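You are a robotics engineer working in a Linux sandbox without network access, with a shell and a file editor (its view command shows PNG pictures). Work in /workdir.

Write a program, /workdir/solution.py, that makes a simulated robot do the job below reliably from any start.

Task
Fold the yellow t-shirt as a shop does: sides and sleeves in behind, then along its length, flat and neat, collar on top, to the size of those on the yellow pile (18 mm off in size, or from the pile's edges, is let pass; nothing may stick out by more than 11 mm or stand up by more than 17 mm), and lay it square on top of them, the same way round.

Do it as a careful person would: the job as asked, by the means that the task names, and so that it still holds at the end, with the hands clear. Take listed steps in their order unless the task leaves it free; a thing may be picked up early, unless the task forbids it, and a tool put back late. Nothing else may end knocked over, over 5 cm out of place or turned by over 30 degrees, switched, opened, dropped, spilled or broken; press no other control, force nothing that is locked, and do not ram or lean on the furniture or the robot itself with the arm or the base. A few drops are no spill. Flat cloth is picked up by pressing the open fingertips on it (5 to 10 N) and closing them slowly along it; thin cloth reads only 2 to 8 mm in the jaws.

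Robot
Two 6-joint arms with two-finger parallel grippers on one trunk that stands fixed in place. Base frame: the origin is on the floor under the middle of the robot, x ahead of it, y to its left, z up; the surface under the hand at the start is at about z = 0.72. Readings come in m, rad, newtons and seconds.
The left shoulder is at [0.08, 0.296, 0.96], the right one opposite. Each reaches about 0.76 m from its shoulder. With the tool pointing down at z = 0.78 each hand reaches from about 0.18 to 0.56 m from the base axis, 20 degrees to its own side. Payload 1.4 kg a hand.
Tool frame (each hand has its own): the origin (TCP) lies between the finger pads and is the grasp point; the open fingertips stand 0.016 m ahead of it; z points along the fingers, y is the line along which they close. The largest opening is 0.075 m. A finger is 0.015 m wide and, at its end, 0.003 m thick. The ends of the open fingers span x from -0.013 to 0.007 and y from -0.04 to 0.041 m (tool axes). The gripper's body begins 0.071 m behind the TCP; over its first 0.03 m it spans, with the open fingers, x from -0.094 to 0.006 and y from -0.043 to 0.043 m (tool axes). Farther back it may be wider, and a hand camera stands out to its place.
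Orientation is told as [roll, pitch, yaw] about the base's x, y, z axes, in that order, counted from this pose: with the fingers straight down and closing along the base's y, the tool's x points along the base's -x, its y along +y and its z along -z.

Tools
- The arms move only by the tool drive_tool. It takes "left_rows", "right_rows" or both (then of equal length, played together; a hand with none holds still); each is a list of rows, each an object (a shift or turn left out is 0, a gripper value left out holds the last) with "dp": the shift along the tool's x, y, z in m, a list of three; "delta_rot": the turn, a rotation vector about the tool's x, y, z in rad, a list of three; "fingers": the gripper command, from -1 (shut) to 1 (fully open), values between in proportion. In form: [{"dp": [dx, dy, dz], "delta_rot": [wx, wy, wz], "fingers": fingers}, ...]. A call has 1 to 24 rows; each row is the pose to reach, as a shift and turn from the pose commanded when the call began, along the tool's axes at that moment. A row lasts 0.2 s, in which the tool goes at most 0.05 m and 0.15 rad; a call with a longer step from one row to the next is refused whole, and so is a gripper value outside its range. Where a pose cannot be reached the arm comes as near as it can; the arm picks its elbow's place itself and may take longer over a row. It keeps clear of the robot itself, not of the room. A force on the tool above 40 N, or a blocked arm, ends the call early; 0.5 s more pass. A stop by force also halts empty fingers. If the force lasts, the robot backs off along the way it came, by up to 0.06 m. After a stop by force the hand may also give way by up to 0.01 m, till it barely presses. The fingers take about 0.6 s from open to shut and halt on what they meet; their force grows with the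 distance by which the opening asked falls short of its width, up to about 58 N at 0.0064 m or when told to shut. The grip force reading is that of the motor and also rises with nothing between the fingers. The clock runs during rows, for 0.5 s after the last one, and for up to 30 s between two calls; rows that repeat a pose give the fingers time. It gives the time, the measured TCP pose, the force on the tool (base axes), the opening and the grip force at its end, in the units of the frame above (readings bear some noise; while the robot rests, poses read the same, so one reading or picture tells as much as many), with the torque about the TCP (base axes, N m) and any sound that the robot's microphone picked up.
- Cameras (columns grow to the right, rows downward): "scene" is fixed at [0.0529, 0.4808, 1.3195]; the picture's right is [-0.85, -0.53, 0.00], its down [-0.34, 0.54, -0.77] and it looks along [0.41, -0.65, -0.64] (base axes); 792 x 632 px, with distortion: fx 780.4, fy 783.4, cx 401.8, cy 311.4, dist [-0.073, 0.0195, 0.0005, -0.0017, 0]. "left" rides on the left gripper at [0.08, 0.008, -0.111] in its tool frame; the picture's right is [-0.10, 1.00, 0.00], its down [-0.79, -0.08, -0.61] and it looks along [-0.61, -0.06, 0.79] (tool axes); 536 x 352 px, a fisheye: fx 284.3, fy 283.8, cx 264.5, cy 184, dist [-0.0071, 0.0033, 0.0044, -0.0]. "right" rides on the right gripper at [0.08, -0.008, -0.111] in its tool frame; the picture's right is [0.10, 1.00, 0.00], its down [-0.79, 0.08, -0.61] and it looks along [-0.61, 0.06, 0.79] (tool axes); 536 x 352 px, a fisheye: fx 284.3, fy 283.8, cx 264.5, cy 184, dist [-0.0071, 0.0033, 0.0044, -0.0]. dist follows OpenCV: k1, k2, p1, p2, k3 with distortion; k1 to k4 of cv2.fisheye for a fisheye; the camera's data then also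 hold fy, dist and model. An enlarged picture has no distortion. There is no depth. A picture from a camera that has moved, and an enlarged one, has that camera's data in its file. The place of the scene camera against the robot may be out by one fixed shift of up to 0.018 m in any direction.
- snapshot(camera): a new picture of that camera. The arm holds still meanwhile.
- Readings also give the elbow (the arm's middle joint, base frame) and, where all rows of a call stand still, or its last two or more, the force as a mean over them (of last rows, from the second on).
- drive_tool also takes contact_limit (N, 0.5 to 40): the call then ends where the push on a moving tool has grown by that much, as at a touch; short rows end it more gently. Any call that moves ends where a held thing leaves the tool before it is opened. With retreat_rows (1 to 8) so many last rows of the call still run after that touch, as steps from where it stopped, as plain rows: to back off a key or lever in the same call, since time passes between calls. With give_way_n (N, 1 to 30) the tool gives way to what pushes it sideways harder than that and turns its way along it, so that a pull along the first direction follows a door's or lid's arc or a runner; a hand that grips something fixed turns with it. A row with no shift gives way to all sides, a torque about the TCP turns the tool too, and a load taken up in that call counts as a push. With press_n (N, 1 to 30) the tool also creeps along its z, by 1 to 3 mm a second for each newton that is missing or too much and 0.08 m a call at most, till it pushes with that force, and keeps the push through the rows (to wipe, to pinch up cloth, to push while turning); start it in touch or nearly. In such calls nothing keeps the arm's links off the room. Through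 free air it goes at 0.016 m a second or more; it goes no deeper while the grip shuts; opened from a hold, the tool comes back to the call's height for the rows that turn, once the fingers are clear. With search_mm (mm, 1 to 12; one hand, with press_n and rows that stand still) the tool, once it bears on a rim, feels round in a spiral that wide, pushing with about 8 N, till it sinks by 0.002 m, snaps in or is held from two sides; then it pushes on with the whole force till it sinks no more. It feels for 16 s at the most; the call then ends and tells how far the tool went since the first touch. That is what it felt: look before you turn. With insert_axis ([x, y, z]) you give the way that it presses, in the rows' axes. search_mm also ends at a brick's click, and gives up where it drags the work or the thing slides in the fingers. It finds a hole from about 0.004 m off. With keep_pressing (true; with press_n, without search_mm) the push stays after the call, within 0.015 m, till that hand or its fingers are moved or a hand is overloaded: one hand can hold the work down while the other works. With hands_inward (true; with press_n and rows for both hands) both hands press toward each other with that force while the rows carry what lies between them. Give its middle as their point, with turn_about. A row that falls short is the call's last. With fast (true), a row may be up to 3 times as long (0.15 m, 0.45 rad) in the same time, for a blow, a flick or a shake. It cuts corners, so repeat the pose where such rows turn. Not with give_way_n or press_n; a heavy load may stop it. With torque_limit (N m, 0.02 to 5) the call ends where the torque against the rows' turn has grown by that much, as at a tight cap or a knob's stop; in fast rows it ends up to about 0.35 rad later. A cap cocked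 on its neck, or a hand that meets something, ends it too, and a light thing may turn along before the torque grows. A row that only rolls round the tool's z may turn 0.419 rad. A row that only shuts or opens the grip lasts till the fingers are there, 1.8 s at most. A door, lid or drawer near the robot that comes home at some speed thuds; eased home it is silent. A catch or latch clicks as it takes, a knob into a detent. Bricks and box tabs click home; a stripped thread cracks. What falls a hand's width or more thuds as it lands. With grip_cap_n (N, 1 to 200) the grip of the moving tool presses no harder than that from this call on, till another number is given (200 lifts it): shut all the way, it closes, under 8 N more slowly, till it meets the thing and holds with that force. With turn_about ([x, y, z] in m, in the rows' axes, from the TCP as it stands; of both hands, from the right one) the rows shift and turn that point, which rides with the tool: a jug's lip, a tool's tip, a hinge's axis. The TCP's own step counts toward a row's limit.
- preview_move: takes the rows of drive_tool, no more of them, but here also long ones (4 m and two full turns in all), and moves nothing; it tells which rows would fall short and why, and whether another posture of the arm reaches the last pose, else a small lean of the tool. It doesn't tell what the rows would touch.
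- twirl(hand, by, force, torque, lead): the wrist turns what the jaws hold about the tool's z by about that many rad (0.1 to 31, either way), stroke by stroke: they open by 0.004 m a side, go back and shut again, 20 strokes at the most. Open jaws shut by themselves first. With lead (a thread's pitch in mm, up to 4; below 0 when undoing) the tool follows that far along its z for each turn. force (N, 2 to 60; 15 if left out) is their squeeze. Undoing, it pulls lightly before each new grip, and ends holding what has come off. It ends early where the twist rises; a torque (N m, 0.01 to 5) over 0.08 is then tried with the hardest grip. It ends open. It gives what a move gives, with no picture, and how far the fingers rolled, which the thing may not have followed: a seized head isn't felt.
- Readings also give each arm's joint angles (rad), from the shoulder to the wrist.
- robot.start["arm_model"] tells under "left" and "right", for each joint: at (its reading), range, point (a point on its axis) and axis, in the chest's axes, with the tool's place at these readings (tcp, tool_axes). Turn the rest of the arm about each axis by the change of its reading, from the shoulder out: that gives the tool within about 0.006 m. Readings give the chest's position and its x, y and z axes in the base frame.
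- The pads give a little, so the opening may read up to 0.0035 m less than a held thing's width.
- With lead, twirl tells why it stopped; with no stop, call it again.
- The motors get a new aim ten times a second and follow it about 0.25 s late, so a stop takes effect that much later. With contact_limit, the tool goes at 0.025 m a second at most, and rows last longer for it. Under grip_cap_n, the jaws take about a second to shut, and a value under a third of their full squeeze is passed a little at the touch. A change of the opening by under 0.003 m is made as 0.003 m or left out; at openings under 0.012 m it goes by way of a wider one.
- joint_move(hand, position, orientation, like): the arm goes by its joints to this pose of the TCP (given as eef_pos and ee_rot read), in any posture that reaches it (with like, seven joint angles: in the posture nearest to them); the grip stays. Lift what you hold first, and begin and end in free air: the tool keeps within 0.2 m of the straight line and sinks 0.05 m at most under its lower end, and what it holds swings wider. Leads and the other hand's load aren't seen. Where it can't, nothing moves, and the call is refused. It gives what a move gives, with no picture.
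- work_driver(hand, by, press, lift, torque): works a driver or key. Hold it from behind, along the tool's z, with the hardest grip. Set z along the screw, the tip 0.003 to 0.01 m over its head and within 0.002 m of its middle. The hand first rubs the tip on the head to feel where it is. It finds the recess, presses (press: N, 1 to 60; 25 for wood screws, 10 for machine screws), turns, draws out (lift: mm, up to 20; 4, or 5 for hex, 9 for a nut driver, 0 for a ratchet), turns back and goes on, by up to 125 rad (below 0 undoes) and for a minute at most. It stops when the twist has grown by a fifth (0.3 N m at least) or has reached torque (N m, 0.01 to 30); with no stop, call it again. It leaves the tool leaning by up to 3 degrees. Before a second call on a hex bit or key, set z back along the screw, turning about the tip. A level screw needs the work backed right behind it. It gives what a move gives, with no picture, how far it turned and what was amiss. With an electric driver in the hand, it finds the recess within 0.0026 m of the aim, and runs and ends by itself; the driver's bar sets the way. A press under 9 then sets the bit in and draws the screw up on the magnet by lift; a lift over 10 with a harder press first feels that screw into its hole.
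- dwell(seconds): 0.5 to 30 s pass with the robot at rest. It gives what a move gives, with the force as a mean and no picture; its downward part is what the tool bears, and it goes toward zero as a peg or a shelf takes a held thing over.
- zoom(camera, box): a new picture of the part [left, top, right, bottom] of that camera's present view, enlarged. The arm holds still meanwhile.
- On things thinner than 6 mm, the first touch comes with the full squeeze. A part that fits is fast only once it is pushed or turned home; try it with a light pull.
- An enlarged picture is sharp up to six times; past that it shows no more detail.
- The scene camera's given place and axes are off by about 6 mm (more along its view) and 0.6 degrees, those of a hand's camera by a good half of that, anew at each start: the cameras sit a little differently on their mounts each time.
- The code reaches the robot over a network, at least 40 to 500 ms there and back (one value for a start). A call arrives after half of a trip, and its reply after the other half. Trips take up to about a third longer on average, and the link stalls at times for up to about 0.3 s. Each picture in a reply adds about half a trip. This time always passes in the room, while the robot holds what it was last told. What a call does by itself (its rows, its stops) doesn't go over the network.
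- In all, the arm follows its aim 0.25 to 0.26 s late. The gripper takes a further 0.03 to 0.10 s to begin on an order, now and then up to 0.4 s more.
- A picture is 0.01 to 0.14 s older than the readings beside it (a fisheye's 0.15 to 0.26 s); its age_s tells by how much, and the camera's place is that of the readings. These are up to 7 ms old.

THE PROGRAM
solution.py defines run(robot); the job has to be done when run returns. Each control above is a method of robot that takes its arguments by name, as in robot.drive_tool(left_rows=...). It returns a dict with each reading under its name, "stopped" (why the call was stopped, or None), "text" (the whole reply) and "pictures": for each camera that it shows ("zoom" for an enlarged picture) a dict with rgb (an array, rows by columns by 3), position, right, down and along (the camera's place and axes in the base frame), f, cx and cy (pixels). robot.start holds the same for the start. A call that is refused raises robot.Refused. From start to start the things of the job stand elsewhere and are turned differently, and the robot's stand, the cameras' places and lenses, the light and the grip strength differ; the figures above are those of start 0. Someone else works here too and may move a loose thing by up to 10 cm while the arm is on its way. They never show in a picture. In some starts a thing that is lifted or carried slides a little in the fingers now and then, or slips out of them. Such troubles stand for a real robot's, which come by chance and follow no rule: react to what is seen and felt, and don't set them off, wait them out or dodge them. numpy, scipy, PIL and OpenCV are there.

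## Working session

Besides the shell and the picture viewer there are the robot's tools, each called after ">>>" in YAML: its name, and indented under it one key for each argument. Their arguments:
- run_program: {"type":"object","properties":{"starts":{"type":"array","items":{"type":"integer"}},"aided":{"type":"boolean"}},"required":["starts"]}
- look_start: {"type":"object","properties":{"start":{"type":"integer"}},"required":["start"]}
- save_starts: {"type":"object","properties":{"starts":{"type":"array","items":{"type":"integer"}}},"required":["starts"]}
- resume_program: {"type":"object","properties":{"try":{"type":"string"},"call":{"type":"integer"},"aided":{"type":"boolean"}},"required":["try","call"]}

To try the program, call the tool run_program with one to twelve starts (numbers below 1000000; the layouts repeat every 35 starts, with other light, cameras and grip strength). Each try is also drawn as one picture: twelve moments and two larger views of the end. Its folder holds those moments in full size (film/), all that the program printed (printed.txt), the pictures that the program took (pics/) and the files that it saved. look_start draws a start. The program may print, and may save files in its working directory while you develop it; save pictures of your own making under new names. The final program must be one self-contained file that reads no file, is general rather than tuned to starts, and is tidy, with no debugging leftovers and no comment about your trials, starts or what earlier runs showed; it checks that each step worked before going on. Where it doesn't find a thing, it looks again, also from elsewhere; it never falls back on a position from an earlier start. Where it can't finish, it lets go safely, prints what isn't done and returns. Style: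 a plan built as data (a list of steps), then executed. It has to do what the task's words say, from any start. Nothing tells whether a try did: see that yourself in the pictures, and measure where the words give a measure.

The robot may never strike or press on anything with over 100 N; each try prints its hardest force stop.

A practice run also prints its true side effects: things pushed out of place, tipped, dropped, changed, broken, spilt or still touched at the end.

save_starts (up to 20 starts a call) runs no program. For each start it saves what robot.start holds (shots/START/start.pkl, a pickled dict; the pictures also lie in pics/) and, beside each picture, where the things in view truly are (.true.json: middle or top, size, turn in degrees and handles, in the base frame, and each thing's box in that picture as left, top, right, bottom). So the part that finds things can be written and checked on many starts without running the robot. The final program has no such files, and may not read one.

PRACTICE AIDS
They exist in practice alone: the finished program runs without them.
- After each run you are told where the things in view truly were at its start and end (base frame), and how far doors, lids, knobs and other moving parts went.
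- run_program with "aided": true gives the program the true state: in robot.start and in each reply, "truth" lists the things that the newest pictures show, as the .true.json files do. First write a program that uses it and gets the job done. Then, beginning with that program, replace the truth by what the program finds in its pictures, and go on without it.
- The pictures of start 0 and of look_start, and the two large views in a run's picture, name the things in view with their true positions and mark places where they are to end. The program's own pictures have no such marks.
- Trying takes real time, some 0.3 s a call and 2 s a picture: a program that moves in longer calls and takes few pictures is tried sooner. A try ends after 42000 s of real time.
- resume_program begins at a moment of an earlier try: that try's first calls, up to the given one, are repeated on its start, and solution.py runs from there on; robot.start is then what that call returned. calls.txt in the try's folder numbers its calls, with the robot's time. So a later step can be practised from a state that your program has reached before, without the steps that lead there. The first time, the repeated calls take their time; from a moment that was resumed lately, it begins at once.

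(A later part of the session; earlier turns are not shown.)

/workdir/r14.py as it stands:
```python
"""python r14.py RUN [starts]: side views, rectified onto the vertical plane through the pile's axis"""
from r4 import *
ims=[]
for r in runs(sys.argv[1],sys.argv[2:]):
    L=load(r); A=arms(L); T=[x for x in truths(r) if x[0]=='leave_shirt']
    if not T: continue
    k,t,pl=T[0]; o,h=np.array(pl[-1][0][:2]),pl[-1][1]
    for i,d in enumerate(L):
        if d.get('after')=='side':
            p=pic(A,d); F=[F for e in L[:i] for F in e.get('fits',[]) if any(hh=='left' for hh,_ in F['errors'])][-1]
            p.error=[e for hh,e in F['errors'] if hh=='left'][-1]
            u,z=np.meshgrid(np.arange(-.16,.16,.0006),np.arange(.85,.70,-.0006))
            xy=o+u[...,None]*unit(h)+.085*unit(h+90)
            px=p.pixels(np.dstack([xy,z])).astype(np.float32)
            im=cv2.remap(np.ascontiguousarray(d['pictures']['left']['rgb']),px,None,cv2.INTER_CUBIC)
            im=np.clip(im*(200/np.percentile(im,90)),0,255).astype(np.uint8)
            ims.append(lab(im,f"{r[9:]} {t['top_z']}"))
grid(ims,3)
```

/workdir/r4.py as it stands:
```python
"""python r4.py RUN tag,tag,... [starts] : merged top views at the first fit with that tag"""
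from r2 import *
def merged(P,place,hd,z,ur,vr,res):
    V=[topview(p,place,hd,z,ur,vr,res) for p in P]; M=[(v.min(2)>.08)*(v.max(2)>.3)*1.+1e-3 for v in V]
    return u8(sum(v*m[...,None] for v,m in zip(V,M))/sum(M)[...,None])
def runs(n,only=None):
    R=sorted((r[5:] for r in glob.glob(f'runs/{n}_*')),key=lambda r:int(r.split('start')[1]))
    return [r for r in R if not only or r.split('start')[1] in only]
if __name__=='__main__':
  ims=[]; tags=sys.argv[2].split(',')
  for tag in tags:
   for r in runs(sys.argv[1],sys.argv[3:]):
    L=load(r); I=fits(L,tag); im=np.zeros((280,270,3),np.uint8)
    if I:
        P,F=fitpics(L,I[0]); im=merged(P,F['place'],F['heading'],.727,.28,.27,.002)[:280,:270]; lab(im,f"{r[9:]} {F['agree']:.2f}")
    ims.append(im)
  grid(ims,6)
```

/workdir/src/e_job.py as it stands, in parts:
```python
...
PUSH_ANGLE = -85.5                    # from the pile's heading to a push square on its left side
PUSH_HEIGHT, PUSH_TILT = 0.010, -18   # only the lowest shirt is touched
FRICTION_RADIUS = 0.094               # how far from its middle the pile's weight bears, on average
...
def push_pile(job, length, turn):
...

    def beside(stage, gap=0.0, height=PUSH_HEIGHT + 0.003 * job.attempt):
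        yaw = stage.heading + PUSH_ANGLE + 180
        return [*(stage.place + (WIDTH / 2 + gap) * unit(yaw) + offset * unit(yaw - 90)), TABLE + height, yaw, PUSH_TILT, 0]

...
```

>>> run_program:
  starts: [1049,1107,1066,1290,1440,1463,1474,1502,1519,1523,1543,1566]
  aided: true

```text
start 1049: the program ran to its end; ended at 191 s after 104 calls; force stops 0; side effects: none; picture: runs/038_start1049/film.png
truly, at the start (base frame, m): yellow t-shirt middle [0.439, 0.097, 0.722], its own corners (two of the hem, then the upper outer ends) [[0.173, 0.27, 0.722], [0.187, -0.095, 0.723], [0.576, -0.172, 0.723], [0.555, 0.376, 0.723]], the middle of its top edge [0.663, 0.106, 0.722], 100% lying open; folded yellow t-shirt middle [0.316, -0.333, 0.772], turned -96.0 degrees; folded yellow t-shirt middle [0.325, -0.34, 0.751], turned -95.0 degrees; folded yellow t-shirt middle [0.319, -0.336, 0.73], turned -98.0 degrees; red tape gun middle [0.364, 0.514, 0.749], turned 10.0 degrees
truly, at the end (base frame, m): yellow t-shirt middle [0.336, -0.331, 0.795], its own corners (two of the hem, then the upper outer ends) [[0.436, -0.326, 0.793], [0.422, -0.384, 0.784], [0.381, -0.367, 0.79], [0.37, -0.369, 0.809]], the middle of its top edge [0.46, -0.359, 0.783], 30% lying open; folded yellow t-shirt middle [0.347, -0.33, 0.772], turned -103.0 degrees; folded yellow t-shirt middle [0.355, -0.342, 0.751], turned -101.0 degrees; folded yellow t-shirt middle [0.351, -0.333, 0.73], turned -104.0 degrees; red tape gun middle [0.364, 0.514, 0.749], turned 10.0 degrees
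truly, parts that move: brown carton right top flap turns from 90 (shut) to 0 (open) degrees: -0 at the start, -0 to -0 on the way, -0 at the end

start 1107: the program ran to its end; ended at 183 s after 104 calls; force stops 0; side effects: none; picture: runs/038_start1107/film.png
truly, at the start (base frame, m): yellow t-shirt middle [0.483, 0.021, 0.722], its own corners (two of the hem, then the upper outer ends) [[0.237, 0.222, 0.722], [0.211, -0.142, 0.723], [0.589, -0.262, 0.723], [0.63, 0.285, 0.723]], the middle of its top edge [0.706, 0.005, 0.722], 100% lying open; folded yellow t-shirt middle [0.315, -0.384, 0.772], turned -100.0 degrees; folded yellow t-shirt middle [0.323, -0.394, 0.751], turned -99.0 degrees; folded yellow t-shirt middle [0.318, -0.389, 0.73], turned -101.0 degrees; red tape gun middle [0.364, 0.464, 0.749], turned 10.0 degrees
truly, at the end (base frame, m): yellow t-shirt middle [0.317, -0.379, 0.796], its own corners (two of the hem, then the upper outer ends) [[0.43, -0.351, 0.786], [0.392, -0.424, 0.792], [0.387, -0.379, 0.793], [0.371, -0.429, 0.805]], the middle of its top edge [0.44, -0.411, 0.784], 29% lying open; folded yellow t-shirt middle [0.327, -0.381, 0.772], turned -104.0 degrees; folded yellow t-shirt middle [0.335, -0.393, 0.751], turned -103.0 degrees; folded yellow t-shirt middle [0.331, -0.385, 0.73], turned -106.0 degrees; red tape gun middle [0.364, 0.464, 0.749], turned 10.0 degrees
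truly, parts that move: brown carton right top flap turns from 90 (shut) to 0 (open) degrees: -0 at the start, -0 to -0 on the way, -0 at the end

start 1066: the program ran to its end; ended at 199 s after 113 calls; force stops 1, the hardest at 45 N; side effects: none; picture: runs/038_start1066/film.png
truly, at the start (base frame, m): yellow t-shirt middle [0.458, 0.095, 0.722], its own corners (two of the hem, then the upper outer ends) [[0.199, 0.278, 0.722], [0.198, -0.087, 0.723], [0.584, -0.18, 0.722], [0.585, 0.369, 0.723]], the middle of its top edge [0.682, 0.094, 0.722], 100% lying open; folded yellow t-shirt middle [0.355, -0.312, 0.772], turned -74.0 degrees; folded yellow t-shirt middle [0.367, -0.307, 0.751], turned -73.0 degrees; red tape gun middle [0.364, 0.564, 0.749], turned 10.0 degrees; folded yellow t-shirt middle [0.36, -0.303, 0.73], turned -75.0 degrees
truly, at the end (base frame, m): yellow t-shirt middle [0.368, -0.309, 0.795], its own corners (two of the hem, then the upper outer ends) [[0.442, -0.233, 0.799], [0.464, -0.332, 0.792], [0.438, -0.278, 0.789], [0.434, -0.331, 0.807]], the middle of its top edge [0.497, -0.298, 0.783], 30% lying open; folded yellow t-shirt middle [0.377, -0.3, 0.772], turned -80.0 degrees; folded yellow t-shirt middle [0.389, -0.295, 0.751], turned -79.0 degrees; folded yellow t-shirt middle [0.383, -0.291, 0.73], turned -82.0 degrees; red tape gun middle [0.364, 0.564, 0.749], turned 10.0 degrees

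start 1290: the program ran to its end; ended at 180 s after 104 calls; force stops 0; side effects: none; picture: runs/038_start1290/film.png
truly, at the start (base frame, m): yellow t-shirt middle [0.475, -0.042, 0.722], its own corners (two of the hem, then the upper outer ends) [[0.227, 0.157, 0.722], [0.204, -0.207, 0.723], [0.584, -0.324, 0.723], [0.619, 0.224, 0.723]], the middle of its top edge [0.699, -0.056, 0.722], 100% lying open; folded yellow t-shirt middle [0.396, -0.445, 0.772], turned -106.0 degrees; folded yellow t-shirt middle [0.404, -0.456, 0.751], turned -105.0 degrees; red tape gun middle [0.414, 0.414, 0.749], turned 10.0 degrees; folded yellow t-shirt middle [0.4, -0.447, 0.73], turned -107.0 degrees
truly, at the end (base frame, m): yellow t-shirt middle [0.394, -0.446, 0.795], its own corners (two of the hem, then the upper outer ends) [[0.495, -0.411, 0.795], [0.496, -0.49, 0.79], [0.456, -0.444, 0.793], [0.44, -0.491, 0.81]], the middle of its top edge [0.517, -0.465, 0.78], 30% lying open; folded yellow t-shirt middle [0.398, -0.443, 0.772], turned -101.0 degrees; folded yellow t-shirt middle [0.412, -0.455, 0.751], turned -97.0 degrees; red tape gun middle [0.414, 0.414, 0.749], turned 10.0 degrees; folded yellow t-shirt middle [0.407, -0.451, 0.73], turned -100.0 degrees; brown carton right bottom flap middle [0.308, 0.645, 0.724], turned to -0.0 degrees (shut 90.0, open 0.0); brown carton right wall middle [0.39, 0.645, 0.724], turned to 2.0 degrees (shut 90.0, open 0.0)
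truly, parts that move: brown carton right top flap turns from 90 (shut) to 0 (open) degrees: -0 at the start, -0 to -0 on the way, -0 at the end; brown carton right wall turns from 90 (shut) to 0 (open) degrees: 2 at the start, 2 to 2 on the way, 2 at the end; brown carton right bottom flap turns from 90 (shut) to 0 (open) degrees: -0 at the start, -0 to -0 on the way, -0 at the end; brown carton back wall turns from 90 (shut) to 0 (open) degrees: 178 at the start, 178 to 178 on the way, 178 at the end

start 1440: the program ran to its end; ended at 183 s after 105 calls; force stops 0; side effects: none; picture: runs/038_start1440/film.png
truly, at the start (base frame, m): yellow t-shirt middle [0.42, -0.006, 0.722], its own corners (two of the hem, then the upper outer ends) [[0.163, 0.18, 0.722], [0.158, -0.185, 0.723], [0.543, -0.282, 0.723], [0.551, 0.266, 0.723]], the middle of its top edge [0.644, -0.01, 0.722], 100% lying open; folded yellow t-shirt middle [0.328, -0.399, 0.772], turned -76.0 degrees; folded yellow t-shirt middle [0.34, -0.393, 0.751], turned -75.0 degrees; folded yellow t-shirt middle [0.333, -0.389, 0.73], turned -78.0 degrees; red tape gun middle [0.364, 0.464, 0.749], turned 10.0 degrees
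truly, at the end (base frame, m): yellow t-shirt middle [0.339, -0.395, 0.797], its own corners (two of the hem, then the upper outer ends) [[0.444, -0.35, 0.794], [0.429, -0.423, 0.795], [0.396, -0.41, 0.79], [0.387, -0.419, 0.798]], the middle of its top edge [0.463, -0.38, 0.783], 28% lying open; folded yellow t-shirt middle [0.346, -0.391, 0.772], turned -87.0 degrees; folded yellow t-shirt middle [0.36, -0.389, 0.751], turned -86.0 degrees; folded yellow t-shirt middle [0.352, -0.388, 0.73], turned -89.0 degrees; red tape gun middle [0.364, 0.464, 0.749], turned 10.0 degrees

start 1463: the program ran to its end; ended at 187 s after 104 calls; force stops 0; side effects: none; picture: runs/038_start1463/film.png
truly, at the start (base frame, m): yellow t-shirt middle [0.487, 0.04, 0.722], its own corners (two of the hem, then the upper outer ends) [[0.252, 0.253, 0.722], [0.206, -0.109, 0.723], [0.578, -0.248, 0.723], [0.647, 0.296, 0.723]], the middle of its top edge [0.709, 0.011, 0.722], 100% lying open; folded yellow t-shirt middle [0.314, -0.41, 0.772], turned -96.0 degrees; folded yellow t-shirt middle [0.322, -0.417, 0.751], turned -95.0 degrees; folded yellow t-shirt middle [0.317, -0.413, 0.73], turned -97.0 degrees; red tape gun middle [0.364, 0.464, 0.749], turned 10.0 degrees
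truly, at the end (base frame, m): yellow t-shirt middle [0.31, -0.403, 0.795], its own corners (two of the hem, then the upper outer ends) [[0.401, -0.361, 0.794], [0.388, -0.466, 0.793], [0.37, -0.408, 0.787], [0.374, -0.429, 0.796]], the middle of its top edge [0.434, -0.432, 0.784], 30% lying open; folded yellow t-shirt middle [0.323, -0.404, 0.772], turned -102.0 degrees; folded yellow t-shirt middle [0.332, -0.417, 0.751], turned -101.0 degrees; folded yellow t-shirt middle [0.327, -0.41, 0.73], turned -104.0 degrees; red tape gun middle [0.364, 0.464, 0.749], turned 10.0 degrees

start 1474: the program ran to its end; ended at 182 s after 104 calls; force stops 0; side effects: none; picture: runs/038_start1474/film.png
truly, at the start (base frame, m): yellow t-shirt middle [0.434, 0.064, 0.722], its own corners (two of the hem, then the upper outer ends) [[0.173, 0.245, 0.722], [0.175, -0.12, 0.723], [0.562, -0.21, 0.723], [0.559, 0.339, 0.723]], the middle of its top edge [0.658, 0.065, 0.722], 100% lying open; folded yellow t-shirt middle [0.31, -0.403, 0.772], turned -90.0 degrees; folded yellow t-shirt middle [0.321, -0.404, 0.751], turned -89.0 degrees; folded yellow t-shirt middle [0.313, -0.4, 0.73], turned -92.0 degrees; red tape gun middle [0.364, 0.464, 0.749], turned 10.0 degrees
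truly, at the end (base frame, m): yellow t-shirt middle [0.326, -0.385, 0.797], its own corners (two of the hem, then the upper outer ends) [[0.41, -0.355, 0.797], [0.391, -0.425, 0.798], [0.391, -0.388, 0.798], [0.383, -0.389, 0.813]], the middle of its top edge [0.448, -0.394, 0.784], 31% lying open; folded yellow t-shirt middle [0.335, -0.389, 0.772], turned -97.0 degrees; folded yellow t-shirt middle [0.345, -0.397, 0.751], turned -96.0 degrees; folded yellow t-shirt middle [0.341, -0.392, 0.73], turned -97.0 degrees; red tape gun middle [0.364, 0.464, 0.749], turned 10.0 degrees
truly, parts that move: brown carton right top flap turns from 90 (shut) to 0 (open) degrees: -0 at the start, -0 to -0 on the way, -0 at the end; brown carton back top flap turns from 90 (shut) to 0 (open) degrees: 0 at the start, 0 to 0 on the way, 0 at the end

start 1502: the program ran to its end; ended at 178 s after 105 calls; force stops 0; side effects: none; picture: runs/038_start1502/film.png
truly, at the start (base frame, m): yellow t-shirt middle [0.45, 0.039, 0.722], its own corners (two of the hem, then the upper outer ends) [[0.172, 0.192, 0.722], [0.212, -0.171, 0.723], [0.606, -0.22, 0.723], [0.546, 0.325, 0.723]], the middle of its top edge [0.673, 0.063, 0.722], 100% lying open; folded yellow t-shirt middle [0.321, -0.368, 0.772], turned -97.0 degrees; folded yellow t-shirt middle [0.33, -0.375, 0.751], turned -96.0 degrees; folded yellow t-shirt middle [0.325, -0.371, 0.73], turned -98.0 degrees; red tape gun middle [0.364, 0.464, 0.749], turned 10.0 degrees
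truly, at the end (base frame, m): yellow t-shirt middle [0.34, -0.366, 0.794], its own corners (two of the hem, then the upper outer ends) [[0.45, -0.34, 0.792], [0.417, -0.435, 0.793], [0.401, -0.384, 0.788], [0.387, -0.399, 0.796]], the middle of its top edge [0.463, -0.393, 0.78], 31% lying open; folded yellow t-shirt middle [0.343, -0.369, 0.772], turned -104.0 degrees; folded yellow t-shirt middle [0.352, -0.381, 0.751], turned -103.0 degrees; folded yellow t-shirt middle [0.348, -0.373, 0.73], turned -105.0 degrees; red tape gun middle [0.364, 0.464, 0.749], turned 10.0 degrees
truly, parts that move: brown carton right top flap turns from 90 (shut) to 0 (open) degrees: -0 at the start, -0 to -0 on the way, -0 at the end; brown carton right wall turns from 90 (shut) to 0 (open) degrees: 2 at the start, 2 to 2 on the way, 2 at the end

start 1519: the program ran to its end; ended at 212 s after 120 calls; force stops 1, the hardest at 42 N; side effects: none; picture: runs/038_start1519/film.png
truly, at the start (base frame, m): yellow t-shirt middle [0.466, 0.065, 0.722], its own corners (two of the hem, then the upper outer ends) [[0.199, 0.237, 0.722], [0.214, -0.128, 0.723], [0.604, -0.204, 0.723], [0.581, 0.345, 0.723]], the middle of its top edge [0.69, 0.074, 0.722], 100% lying open; folded yellow t-shirt middle [0.336, -0.34, 0.772], turned -92.0 degrees; folded yellow t-shirt middle [0.346, -0.342, 0.751], turned -91.0 degrees; folded yellow t-shirt middle [0.339, -0.339, 0.73], turned -93.0 degrees; red tape gun middle [0.364, 0.514, 0.749], turned 10.0 degrees
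truly, at the end (base frame, m): yellow t-shirt middle [0.358, -0.353, 0.796], its own corners (two of the hem, then the upper outer ends) [[0.443, -0.34, 0.796], [0.45, -0.371, 0.788], [0.447, -0.363, 0.796], [0.417, -0.362, 0.809]], the middle of its top edge [0.474, -0.376, 0.784], 29% lying open; folded yellow t-shirt middle [0.365, -0.35, 0.772], turned -95.0 degrees; folded yellow t-shirt middle [0.375, -0.356, 0.751], turned -94.0 degrees; folded yellow t-shirt middle [0.37, -0.354, 0.73], turned -95.0 degrees; red tape gun middle [0.364, 0.514, 0.749], turned 10.0 degrees

start 1523: the program ran to its end; ended at 195 s after 117 calls; force stops 0; side effects: none; picture: runs/038_start1523/film.png
truly, at the start (base frame, m): yellow t-shirt middle [0.468, 0.053, 0.722], its own corners (two of the hem, then the upper outer ends) [[0.215, 0.244, 0.722], [0.202, -0.121, 0.723], [0.586, -0.226, 0.723], [0.604, 0.322, 0.723]], the middle of its top edge [0.692, 0.045, 0.722], 100% lying open; folded yellow t-shirt middle [0.326, -0.405, 0.772], turned -94.0 degrees; folded yellow t-shirt middle [0.335, -0.409, 0.751], turned -93.0 degrees; folded yellow t-shirt middle [0.329, -0.406, 0.73], turned -96.0 degrees
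truly, at the end (base frame, m): yellow t-shirt middle [0.351, -0.403, 0.796], its own corners (two of the hem, then the upper outer ends) [[0.425, -0.377, 0.789], [0.455, -0.478, 0.788], [0.408, -0.414, 0.793], [0.417, -0.426, 0.795]], the middle of its top edge [0.478, -0.424, 0.779], 30% lying open; folded yellow t-shirt middle [0.355, -0.407, 0.772], turned -99.0 degrees; folded yellow t-shirt middle [0.363, -0.416, 0.751], turned -97.0 degrees; folded yellow t-shirt middle [0.359, -0.413, 0.73], turned -99.0 degrees; red tape gun middle [0.364, 0.464, 0.749], turned 10.0 degrees
truly, parts that move: brown carton right top flap turns from 90 (shut) to 0 (open) degrees: -0 at the start, -0 to -0 on the way, -0 at the end

start 1543: the program ran to its end; ended at 237 s after 117 calls; force stops 0; side effects: none; picture: runs/038_start1543/film.png
truly, at the start (base frame, m): yellow t-shirt middle [0.506, -0.073, 0.722], its own corners (two of the hem, then the upper outer ends) [[0.275, 0.144, 0.722], [0.223, -0.217, 0.723], [0.593, -0.363, 0.723], [0.67, 0.18, 0.723]], the middle of its top edge [0.728, -0.105, 0.722], 100% lying open; red tape gun middle [0.414, 0.364, 0.749], turned 10.0 degrees; folded yellow t-shirt middle [0.475, -0.548, 0.772], turned -88.0 degrees; folded yellow t-shirt middle [0.488, -0.547, 0.751], turned -87.0 degrees; folded yellow t-shirt middle [0.479, -0.544, 0.73], turned -90.0 degrees
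truly, at the end (base frame, m): yellow t-shirt middle [0.483, -0.555, 0.797], its own corners (two of the hem, then the upper outer ends) [[0.566, -0.469, 0.785], [0.571, -0.564, 0.789], [0.529, -0.555, 0.791], [0.555, -0.568, 0.797]], the middle of its top edge [0.604, -0.57, 0.784], 29% lying open; folded yellow t-shirt middle [0.493, -0.552, 0.772], turned -85.0 degrees; folded yellow t-shirt middle [0.506, -0.548, 0.751], turned -84.0 degrees; red tape gun middle [0.414, 0.364, 0.749], turned 10.0 degrees; folded yellow t-shirt middle [0.5, -0.548, 0.73], turned -86.0 degrees
truly, parts that move: brown carton right top flap turns from 90 (shut) to 0 (open) degrees: -0 at the start, -0 to -0 on the way, -0 at the end; brown carton right wall turns from 90 (shut) to 0 (open) degrees: 2 at the start, 2 to 2 on the way, 2 at the end; brown carton right bottom flap turns from 90 (shut) to 0 (open) degrees: -0 at the start, -0 to -0 on the way, -0 at the end; brown carton back bottom flap turns from 90 (shut) to 0 (open) degrees: 0 at the start, 0 to 0 on the way, 0 at the end; brown carton back wall turns from 90 (shut) to 0 (open) degrees: 178 at the start, 178 to 178 on the way, 178 at the end; brown carton back top flap turns from 90 (shut) to 0 (open) degrees: 0 at the start, 0 to 0 on the way, 0 at the end

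start 1566: the program ran to its end; ended at 177 s after 98 calls; force stops 0; side effects: none; picture: runs/038_start1566/film.png
truly, at the start (base frame, m): yellow t-shirt middle [0.481, 0.152, 0.722], its own corners (two of the hem, then the upper outer ends) [[0.219, 0.331, 0.722], [0.224, -0.034, 0.723], [0.612, -0.121, 0.723], [0.604, 0.428, 0.723]], the middle of its top edge [0.705, 0.155, 0.722], 100% lying open; folded yellow t-shirt middle [0.482, -0.344, 0.772], turned -86.0 degrees; folded yellow t-shirt middle [0.495, -0.34, 0.751], turned -85.0 degrees; folded yellow t-shirt middle [0.489, -0.338, 0.73], turned -88.0 degrees; red tape gun middle [0.414, 0.564, 0.749], turned 10.0 degrees
truly, at the end (base frame, m): yellow t-shirt middle [0.473, -0.347, 0.797], its own corners (two of the hem, then the upper outer ends) [[0.556, -0.292, 0.787], [0.587, -0.382, 0.79], [0.529, -0.352, 0.789], [0.523, -0.386, 0.805]], the middle of its top edge [0.594, -0.33, 0.783], 28% lying open; folded yellow t-shirt middle [0.478, -0.343, 0.772], turned -82.0 degrees; folded yellow t-shirt middle [0.49, -0.338, 0.751], turned -80.0 degrees; folded yellow t-shirt middle [0.485, -0.335, 0.73], turned -83.0 degrees; red tape gun middle [0.414, 0.564, 0.749], turned 10.0 degrees
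truly, parts that move: brown carton right top flap turns from 90 (shut) to 0 (open) degrees: -0 at the start, -0 to -0 on the way, -0 at the end
```

```bash
cd /workdir; python r7.py 038 | cut -c1-250
```

```text
1049 [] jaws [(6.2, 7.0)] []
    strip (-233 -103) ( 235  -98) ( 235   99) (-228  111) own (-233   47) (-234  -45) ( 127   37) ( 138  -49) 0.741
    laid  (-119 -109) ( 111 -106) ( 107  106) (-115  102) own (  86   22  11) (  86  -36   2) (  40  -28   8) (  30  -32  27) ( 117   -3   1) 0.816 W 212 213 mid -3 0 pile [3, 9] -7
1066 [] jaws [(6.5, 5.1)] ['a move was stopped: stopped in row 10 (right hand): ']
    strip (-229 -108) ( 235  -93) ( 237   91) (-225   94) own (-230   35) (-233  -38) ( 152   62) ( 136  -55) 0.741
    laid  (-129  -89) ( 100 -129) ( 110   94) (-118   83) own (  75   54  17) (  81  -46  10) (  63   10   7) (  51  -41  25) ( 118  -17   1) 0.817 W 173 224 mid -2 -17 pile [1, 9] -2
1107 [] jaws [(5.3, 6.4)] []
    strip (-233  -96) ( 243  -76) ( 232   99) (-223  101) own (-230   35) (-231  -29) ( 156   48) ( 148  -54) 0.744
    laid  (-115  -99) ( 114 -100) ( 102  110) (-124   83) own (  92   54   4) (  73  -25  10) (  57   17  11) (  54  -35  23) ( 117    0   2) 0.819 W 182 210 mid -8 4 pile [3, 9] -5
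1290 [] jaws [(7.1, 5.0)] []
    strip (-235  -99) ( 234 -104) ( 231   97) (-227  111) own (-233   54) (-235  -30) ( 140   43) ( 137  -56) 0.741
    laid  (-105 -107) ( 114 -117) ( 107  105) (-120   84) own (  88   51  13) ( 104  -26   8) (  57   11  12) (  49  -39  28) ( 119    2  -2) 0.816 W 192 223 mid -11 -5 pile [8, 13] -6
1440 [] jaws [(6.5, 6.1)] []
    strip (-237  -93) ( 229 -109) ( 236   92) (-226  109) own (-231   54) (-230  -16) ( 143   36) ( 132  -46) 0.744
    laid  (-105 -111) ( 111  -90) ( 104  113) (-115   88) own (  99   36  12) (  80  -35  14) (  49  -21   8) (  39  -29  16) ( 116    6   1) 0.824 W 199 203 mid -11 11 pile [2, 9] -3
1463 [] jaws [(6.8, 5.9)] []
    strip (-236  -94) ( 227 -111) ( 234   98) (-226  108) own (-230   52) (-234  -31) ( 143   35) ( 138  -54) 0.741
    laid  (-124  -97) ( 105 -117) ( 101  115) (-122   91) own (  68   58  13) (  76  -47  12) (  46    6   5) (  55  -14  14) ( 114   -4   2) 0.816 W 188 232 mid -2 0 pile [3, 9] -5
1474 [] jaws [(7.0, 5.9)] []
    strip (-237  -94) ( 231 -113) ( 228  108) (-225  113) own (-230   59) (-230  -22) ( 149   38) ( 141  -43) 0.74
    laid  (-106 -110) ( 113 -109) (  98  121) (-124  104) own (  69   43  15) (  60  -27  16) (  55    8  16) (  47    7  30) ( 112   10   2) 0.821 W 215 230 mid -3 5 pile [5, 11] -4
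1502 [] jaws [(7.0, 5.3)] []
    strip (-224 -107) ( 233 -106) ( 233  100) (-228  107) own (-230   50) (-225  -49) ( 143   31) ( 146  -43) 0.741
    laid  (-111 -108) ( 122  -97) ( 105  119) (-114  109) own (  96   54  11) (  87  -45  12) (  59    0   6) (  49  -17  14) ( 120    6  -2) 0.821 W 218 217 mid 0 10 pile [2, 9] -3
1519 [] jaws [(6.6, 5.6)] ['a move was stopped: stopped in row 3 (right hand): t']
    strip (-230 -108) ( 235  -99) ( 231   95) (-229   96) own (-232   34) (-233  -33) ( 148   60) ( 147  -46) 0.747
    laid  (-123  -86) (  91 -132) ( 116   81) (-112   98) own (  77   16  14) (  86  -15   6) (  82   -6  14) (  52   -7  27) ( 110  -17   2) 0.823 W 185 214 mid 5 -25 pile [3, 9] -4
1523 [] jaws [(5.3, 5.3)] ['the strip does not lie straight ahead']
    strip (-207 -104) ( 232 -107) ( 234   92) (-215  126) own (-222   69) (-212  -49) ( 132   34) ( 144  -63) 0.746
    strip (-216  -91) ( 227 -110) ( 238   94) (-220   99) own (-225   39) (-220  -37) ( 135   37) ( 143  -60) 0.748
    laid  (-106  -89) ( 105 -116) ( 116  113) (-117   96) own (  64   40   7) ( 109  -55   6) (  54    0  12) (  65   -9  13) ( 123    2  -3) 0.819 W 186 229 mid 3 -1 pile [2, 11] -1
1543 [] jaws [(6.3, 6.5)] []
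    strip (-235  -92) ( 235 -102) ( 231   95) (-222  105) own (-230   52) (-230  -15) ( 144   40) ( 144  -47) 0.744
    laid  (-115 -103) ( 112  -95) ( 105  101) (-118   88) own (  79   76   4) (  77  -18   7) (  35   -6   9) (  61  -21  15) ( 109  -27   2) 0.828 W 192 196 mid -7 3 pile [6, 13] 6
1566 [] jaws [(6.4, 6.2)] []
    strip (-234 -111) ( 239  -94) ( 233  100) (-228   99) own (-233   39) (-235  -46) ( 131   62) ( 147  -53) 0.74
    laid  (-110 -102) ( 110 -105) ( 109  102) (-108   94) own (  85   39   5) ( 102  -54   9) (  49  -16   7) (  38  -50  23) ( 117   -4   1) 0.817 W 196 207 mid -3 -1 pile [7, 13] 6
```

View /workdir/v/m.jpg

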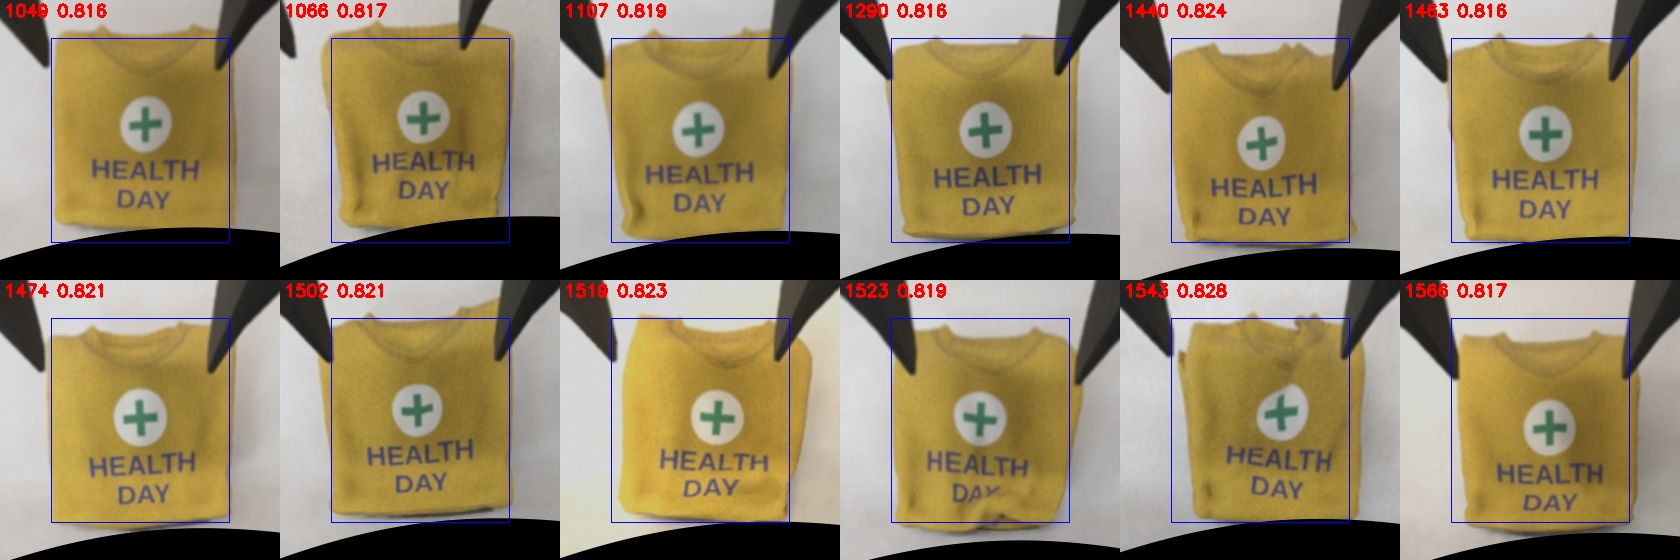

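```bash
cd /workdir; grep -h -B3 -A6 TROUBLE runs/038_start1066/log.txt | cut -c1-260; echo; grep -h -B4 -A4 TROUBLE runs/038_start1519/log.txt | cut -c1-260; cat runs/038_start*/printed.txt
```

```text
      r [ 0.343  -0.09    0.7323] off [-1.4  0.8  2.3] F [-1.6, -1.1, 0.6] 0.075
100 return_pile/push_pile/follow 12 t=169.1 real=3095 stopped in row 10 (right hand): the force on the tool passed its limit at 45 N (the readings are from after the stop); the commanded pose is now the measured one
      r [ 0.3484 -0.1018  0.7238] off [ 27.8 101.2  -6.2] F [0.4, 2.2, 16.7] 0.0749
TROUBLE a move was stopped: stopped in row 10 (right hand): the force on the tool passed its limit at 45 N (the readings are from after the stop); the commanded pose is now the measured one
101 return_pile/push_pile/follow 9 t=171.5 real=3104 
      r [ 0.3389 -0.0686  0.8558] off [-1.  -5.9 -8. ] F [-0.8, -2.8, -0.8] 0.075
  ORI left let_go/release/follow/<genexpr>/_aims 11 [  0.32   0.3    1.03 -20.     0.     0.  ]
102 let_go/release/follow 5 t=173.1 real=3109 
      l [0.3204 0.2974 1.0248] off [ 0.3 -1.4 -0.8] F [-1.2, 0.6, -2.0] 0.0401
      r [ 0.3369 -0.0674  0.9203] off [-2.   1.3 -0.6] F [-0.1, 1.3, -1.2] 0.0401

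100 return_pile/push_pile/follow 14 t=166.1 real=2856 
      r [ 0.36   -0.1888  0.7195] off [ 24.7  46.8 -10.5] F [3.7, 20.1, 24.8] 0.0749
101 return_pile/push_pile/follow 3 t=167.3 real=2900 stopped in row 3 (right hand): the force on the tool passed its limit at 42 N (the readings are from after the stop); the commanded pose is now the measured one
      r [ 0.3653 -0.1796  0.7242] off [30.  56.  -5.8] F [2.0, 5.0, 16.3] 0.0747
TROUBLE a move was stopped: stopped in row 3 (right hand): the force on the tool passed its limit at 42 N (the readings are from after the stop); the commanded pose is now the measured one
102 return_pile/push_pile/follow 7 t=169.3 real=2911 
      r [ 0.3668 -0.1452  0.8582] off [-1.9 -5.4 -6.1] F [0.7, -0.9, -1.3] 0.075
  ORI left let_go/release/follow/<genexpr>/_aims 11 [  0.32   0.3    1.02 -20.     0.     0.  ]
103 let_go/release/follow 5 t=170.9 real=2915 
```

```bash
cd /workdir; sed -i 's/PUSH_HEIGHT, PUSH_TILT = 0.010, -18 /PUSH_HEIGHT, PUSH_TILT = 0.013, -15 /; s/PUSH_HEIGHT + 0.003 \* job.attempt/PUSH_HEIGHT + 0.002 * job.attempt/' src/e_job.py; grep -n PUSH_HEIGHT src/e_job.py; python r14.py 038; cp v/m.jpg v/a.jpg; cat r4.py; python r4.py 038 strip_is_ahead > /dev/null; cp v/m.jpg v/b.jpg
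```

```text
30:PUSH_HEIGHT, PUSH_TILT = 0.013, -15   # only the lowest shirt is touched
328:    def beside(stage, gap=0.0, height=PUSH_HEIGHT + 0.002 * job.attempt):
"""python r4.py RUN tag,tag,... [starts] : merged top views at the first fit with that tag"""
from r2 import *
def merged(P,place,hd,z,ur,vr,res):
    V=[topview(p,place,hd,z,ur,vr,res) for p in P]; M=[(v.min(2)>.08)*(v.max(2)>.3)*1.+1e-3 for v in V]
    return u8(sum(v*m[...,None] for v,m in zip(V,M))/sum(M)[...,None])
def runs(n,only=None):
    R=sorted((r[5:] for r in glob.glob(f'runs/{n}_*')),key=lambda r:int(r.split('start')[1]))
    return [r for r in R if not only or r.split('start')[1] in only]
if __name__=='__main__':
  ims=[]; tags=sys.argv[2].split(',')
  for tag in tags:
   for r in runs(sys.argv[1],sys.argv[3:]):
    L=load(r); I=fits(L,tag); im=np.zeros((280,270,3),np.uint8)
    if I:
        P,F=fitpics(L,I[0]); im=merged(P,F['place'],F['heading'],.727,.28,.27,.002)[:280,:270]; lab(im,f"{r[9:]} {F['agree']:.2f}")
    ims.append(im)
  grid(ims,6)
```

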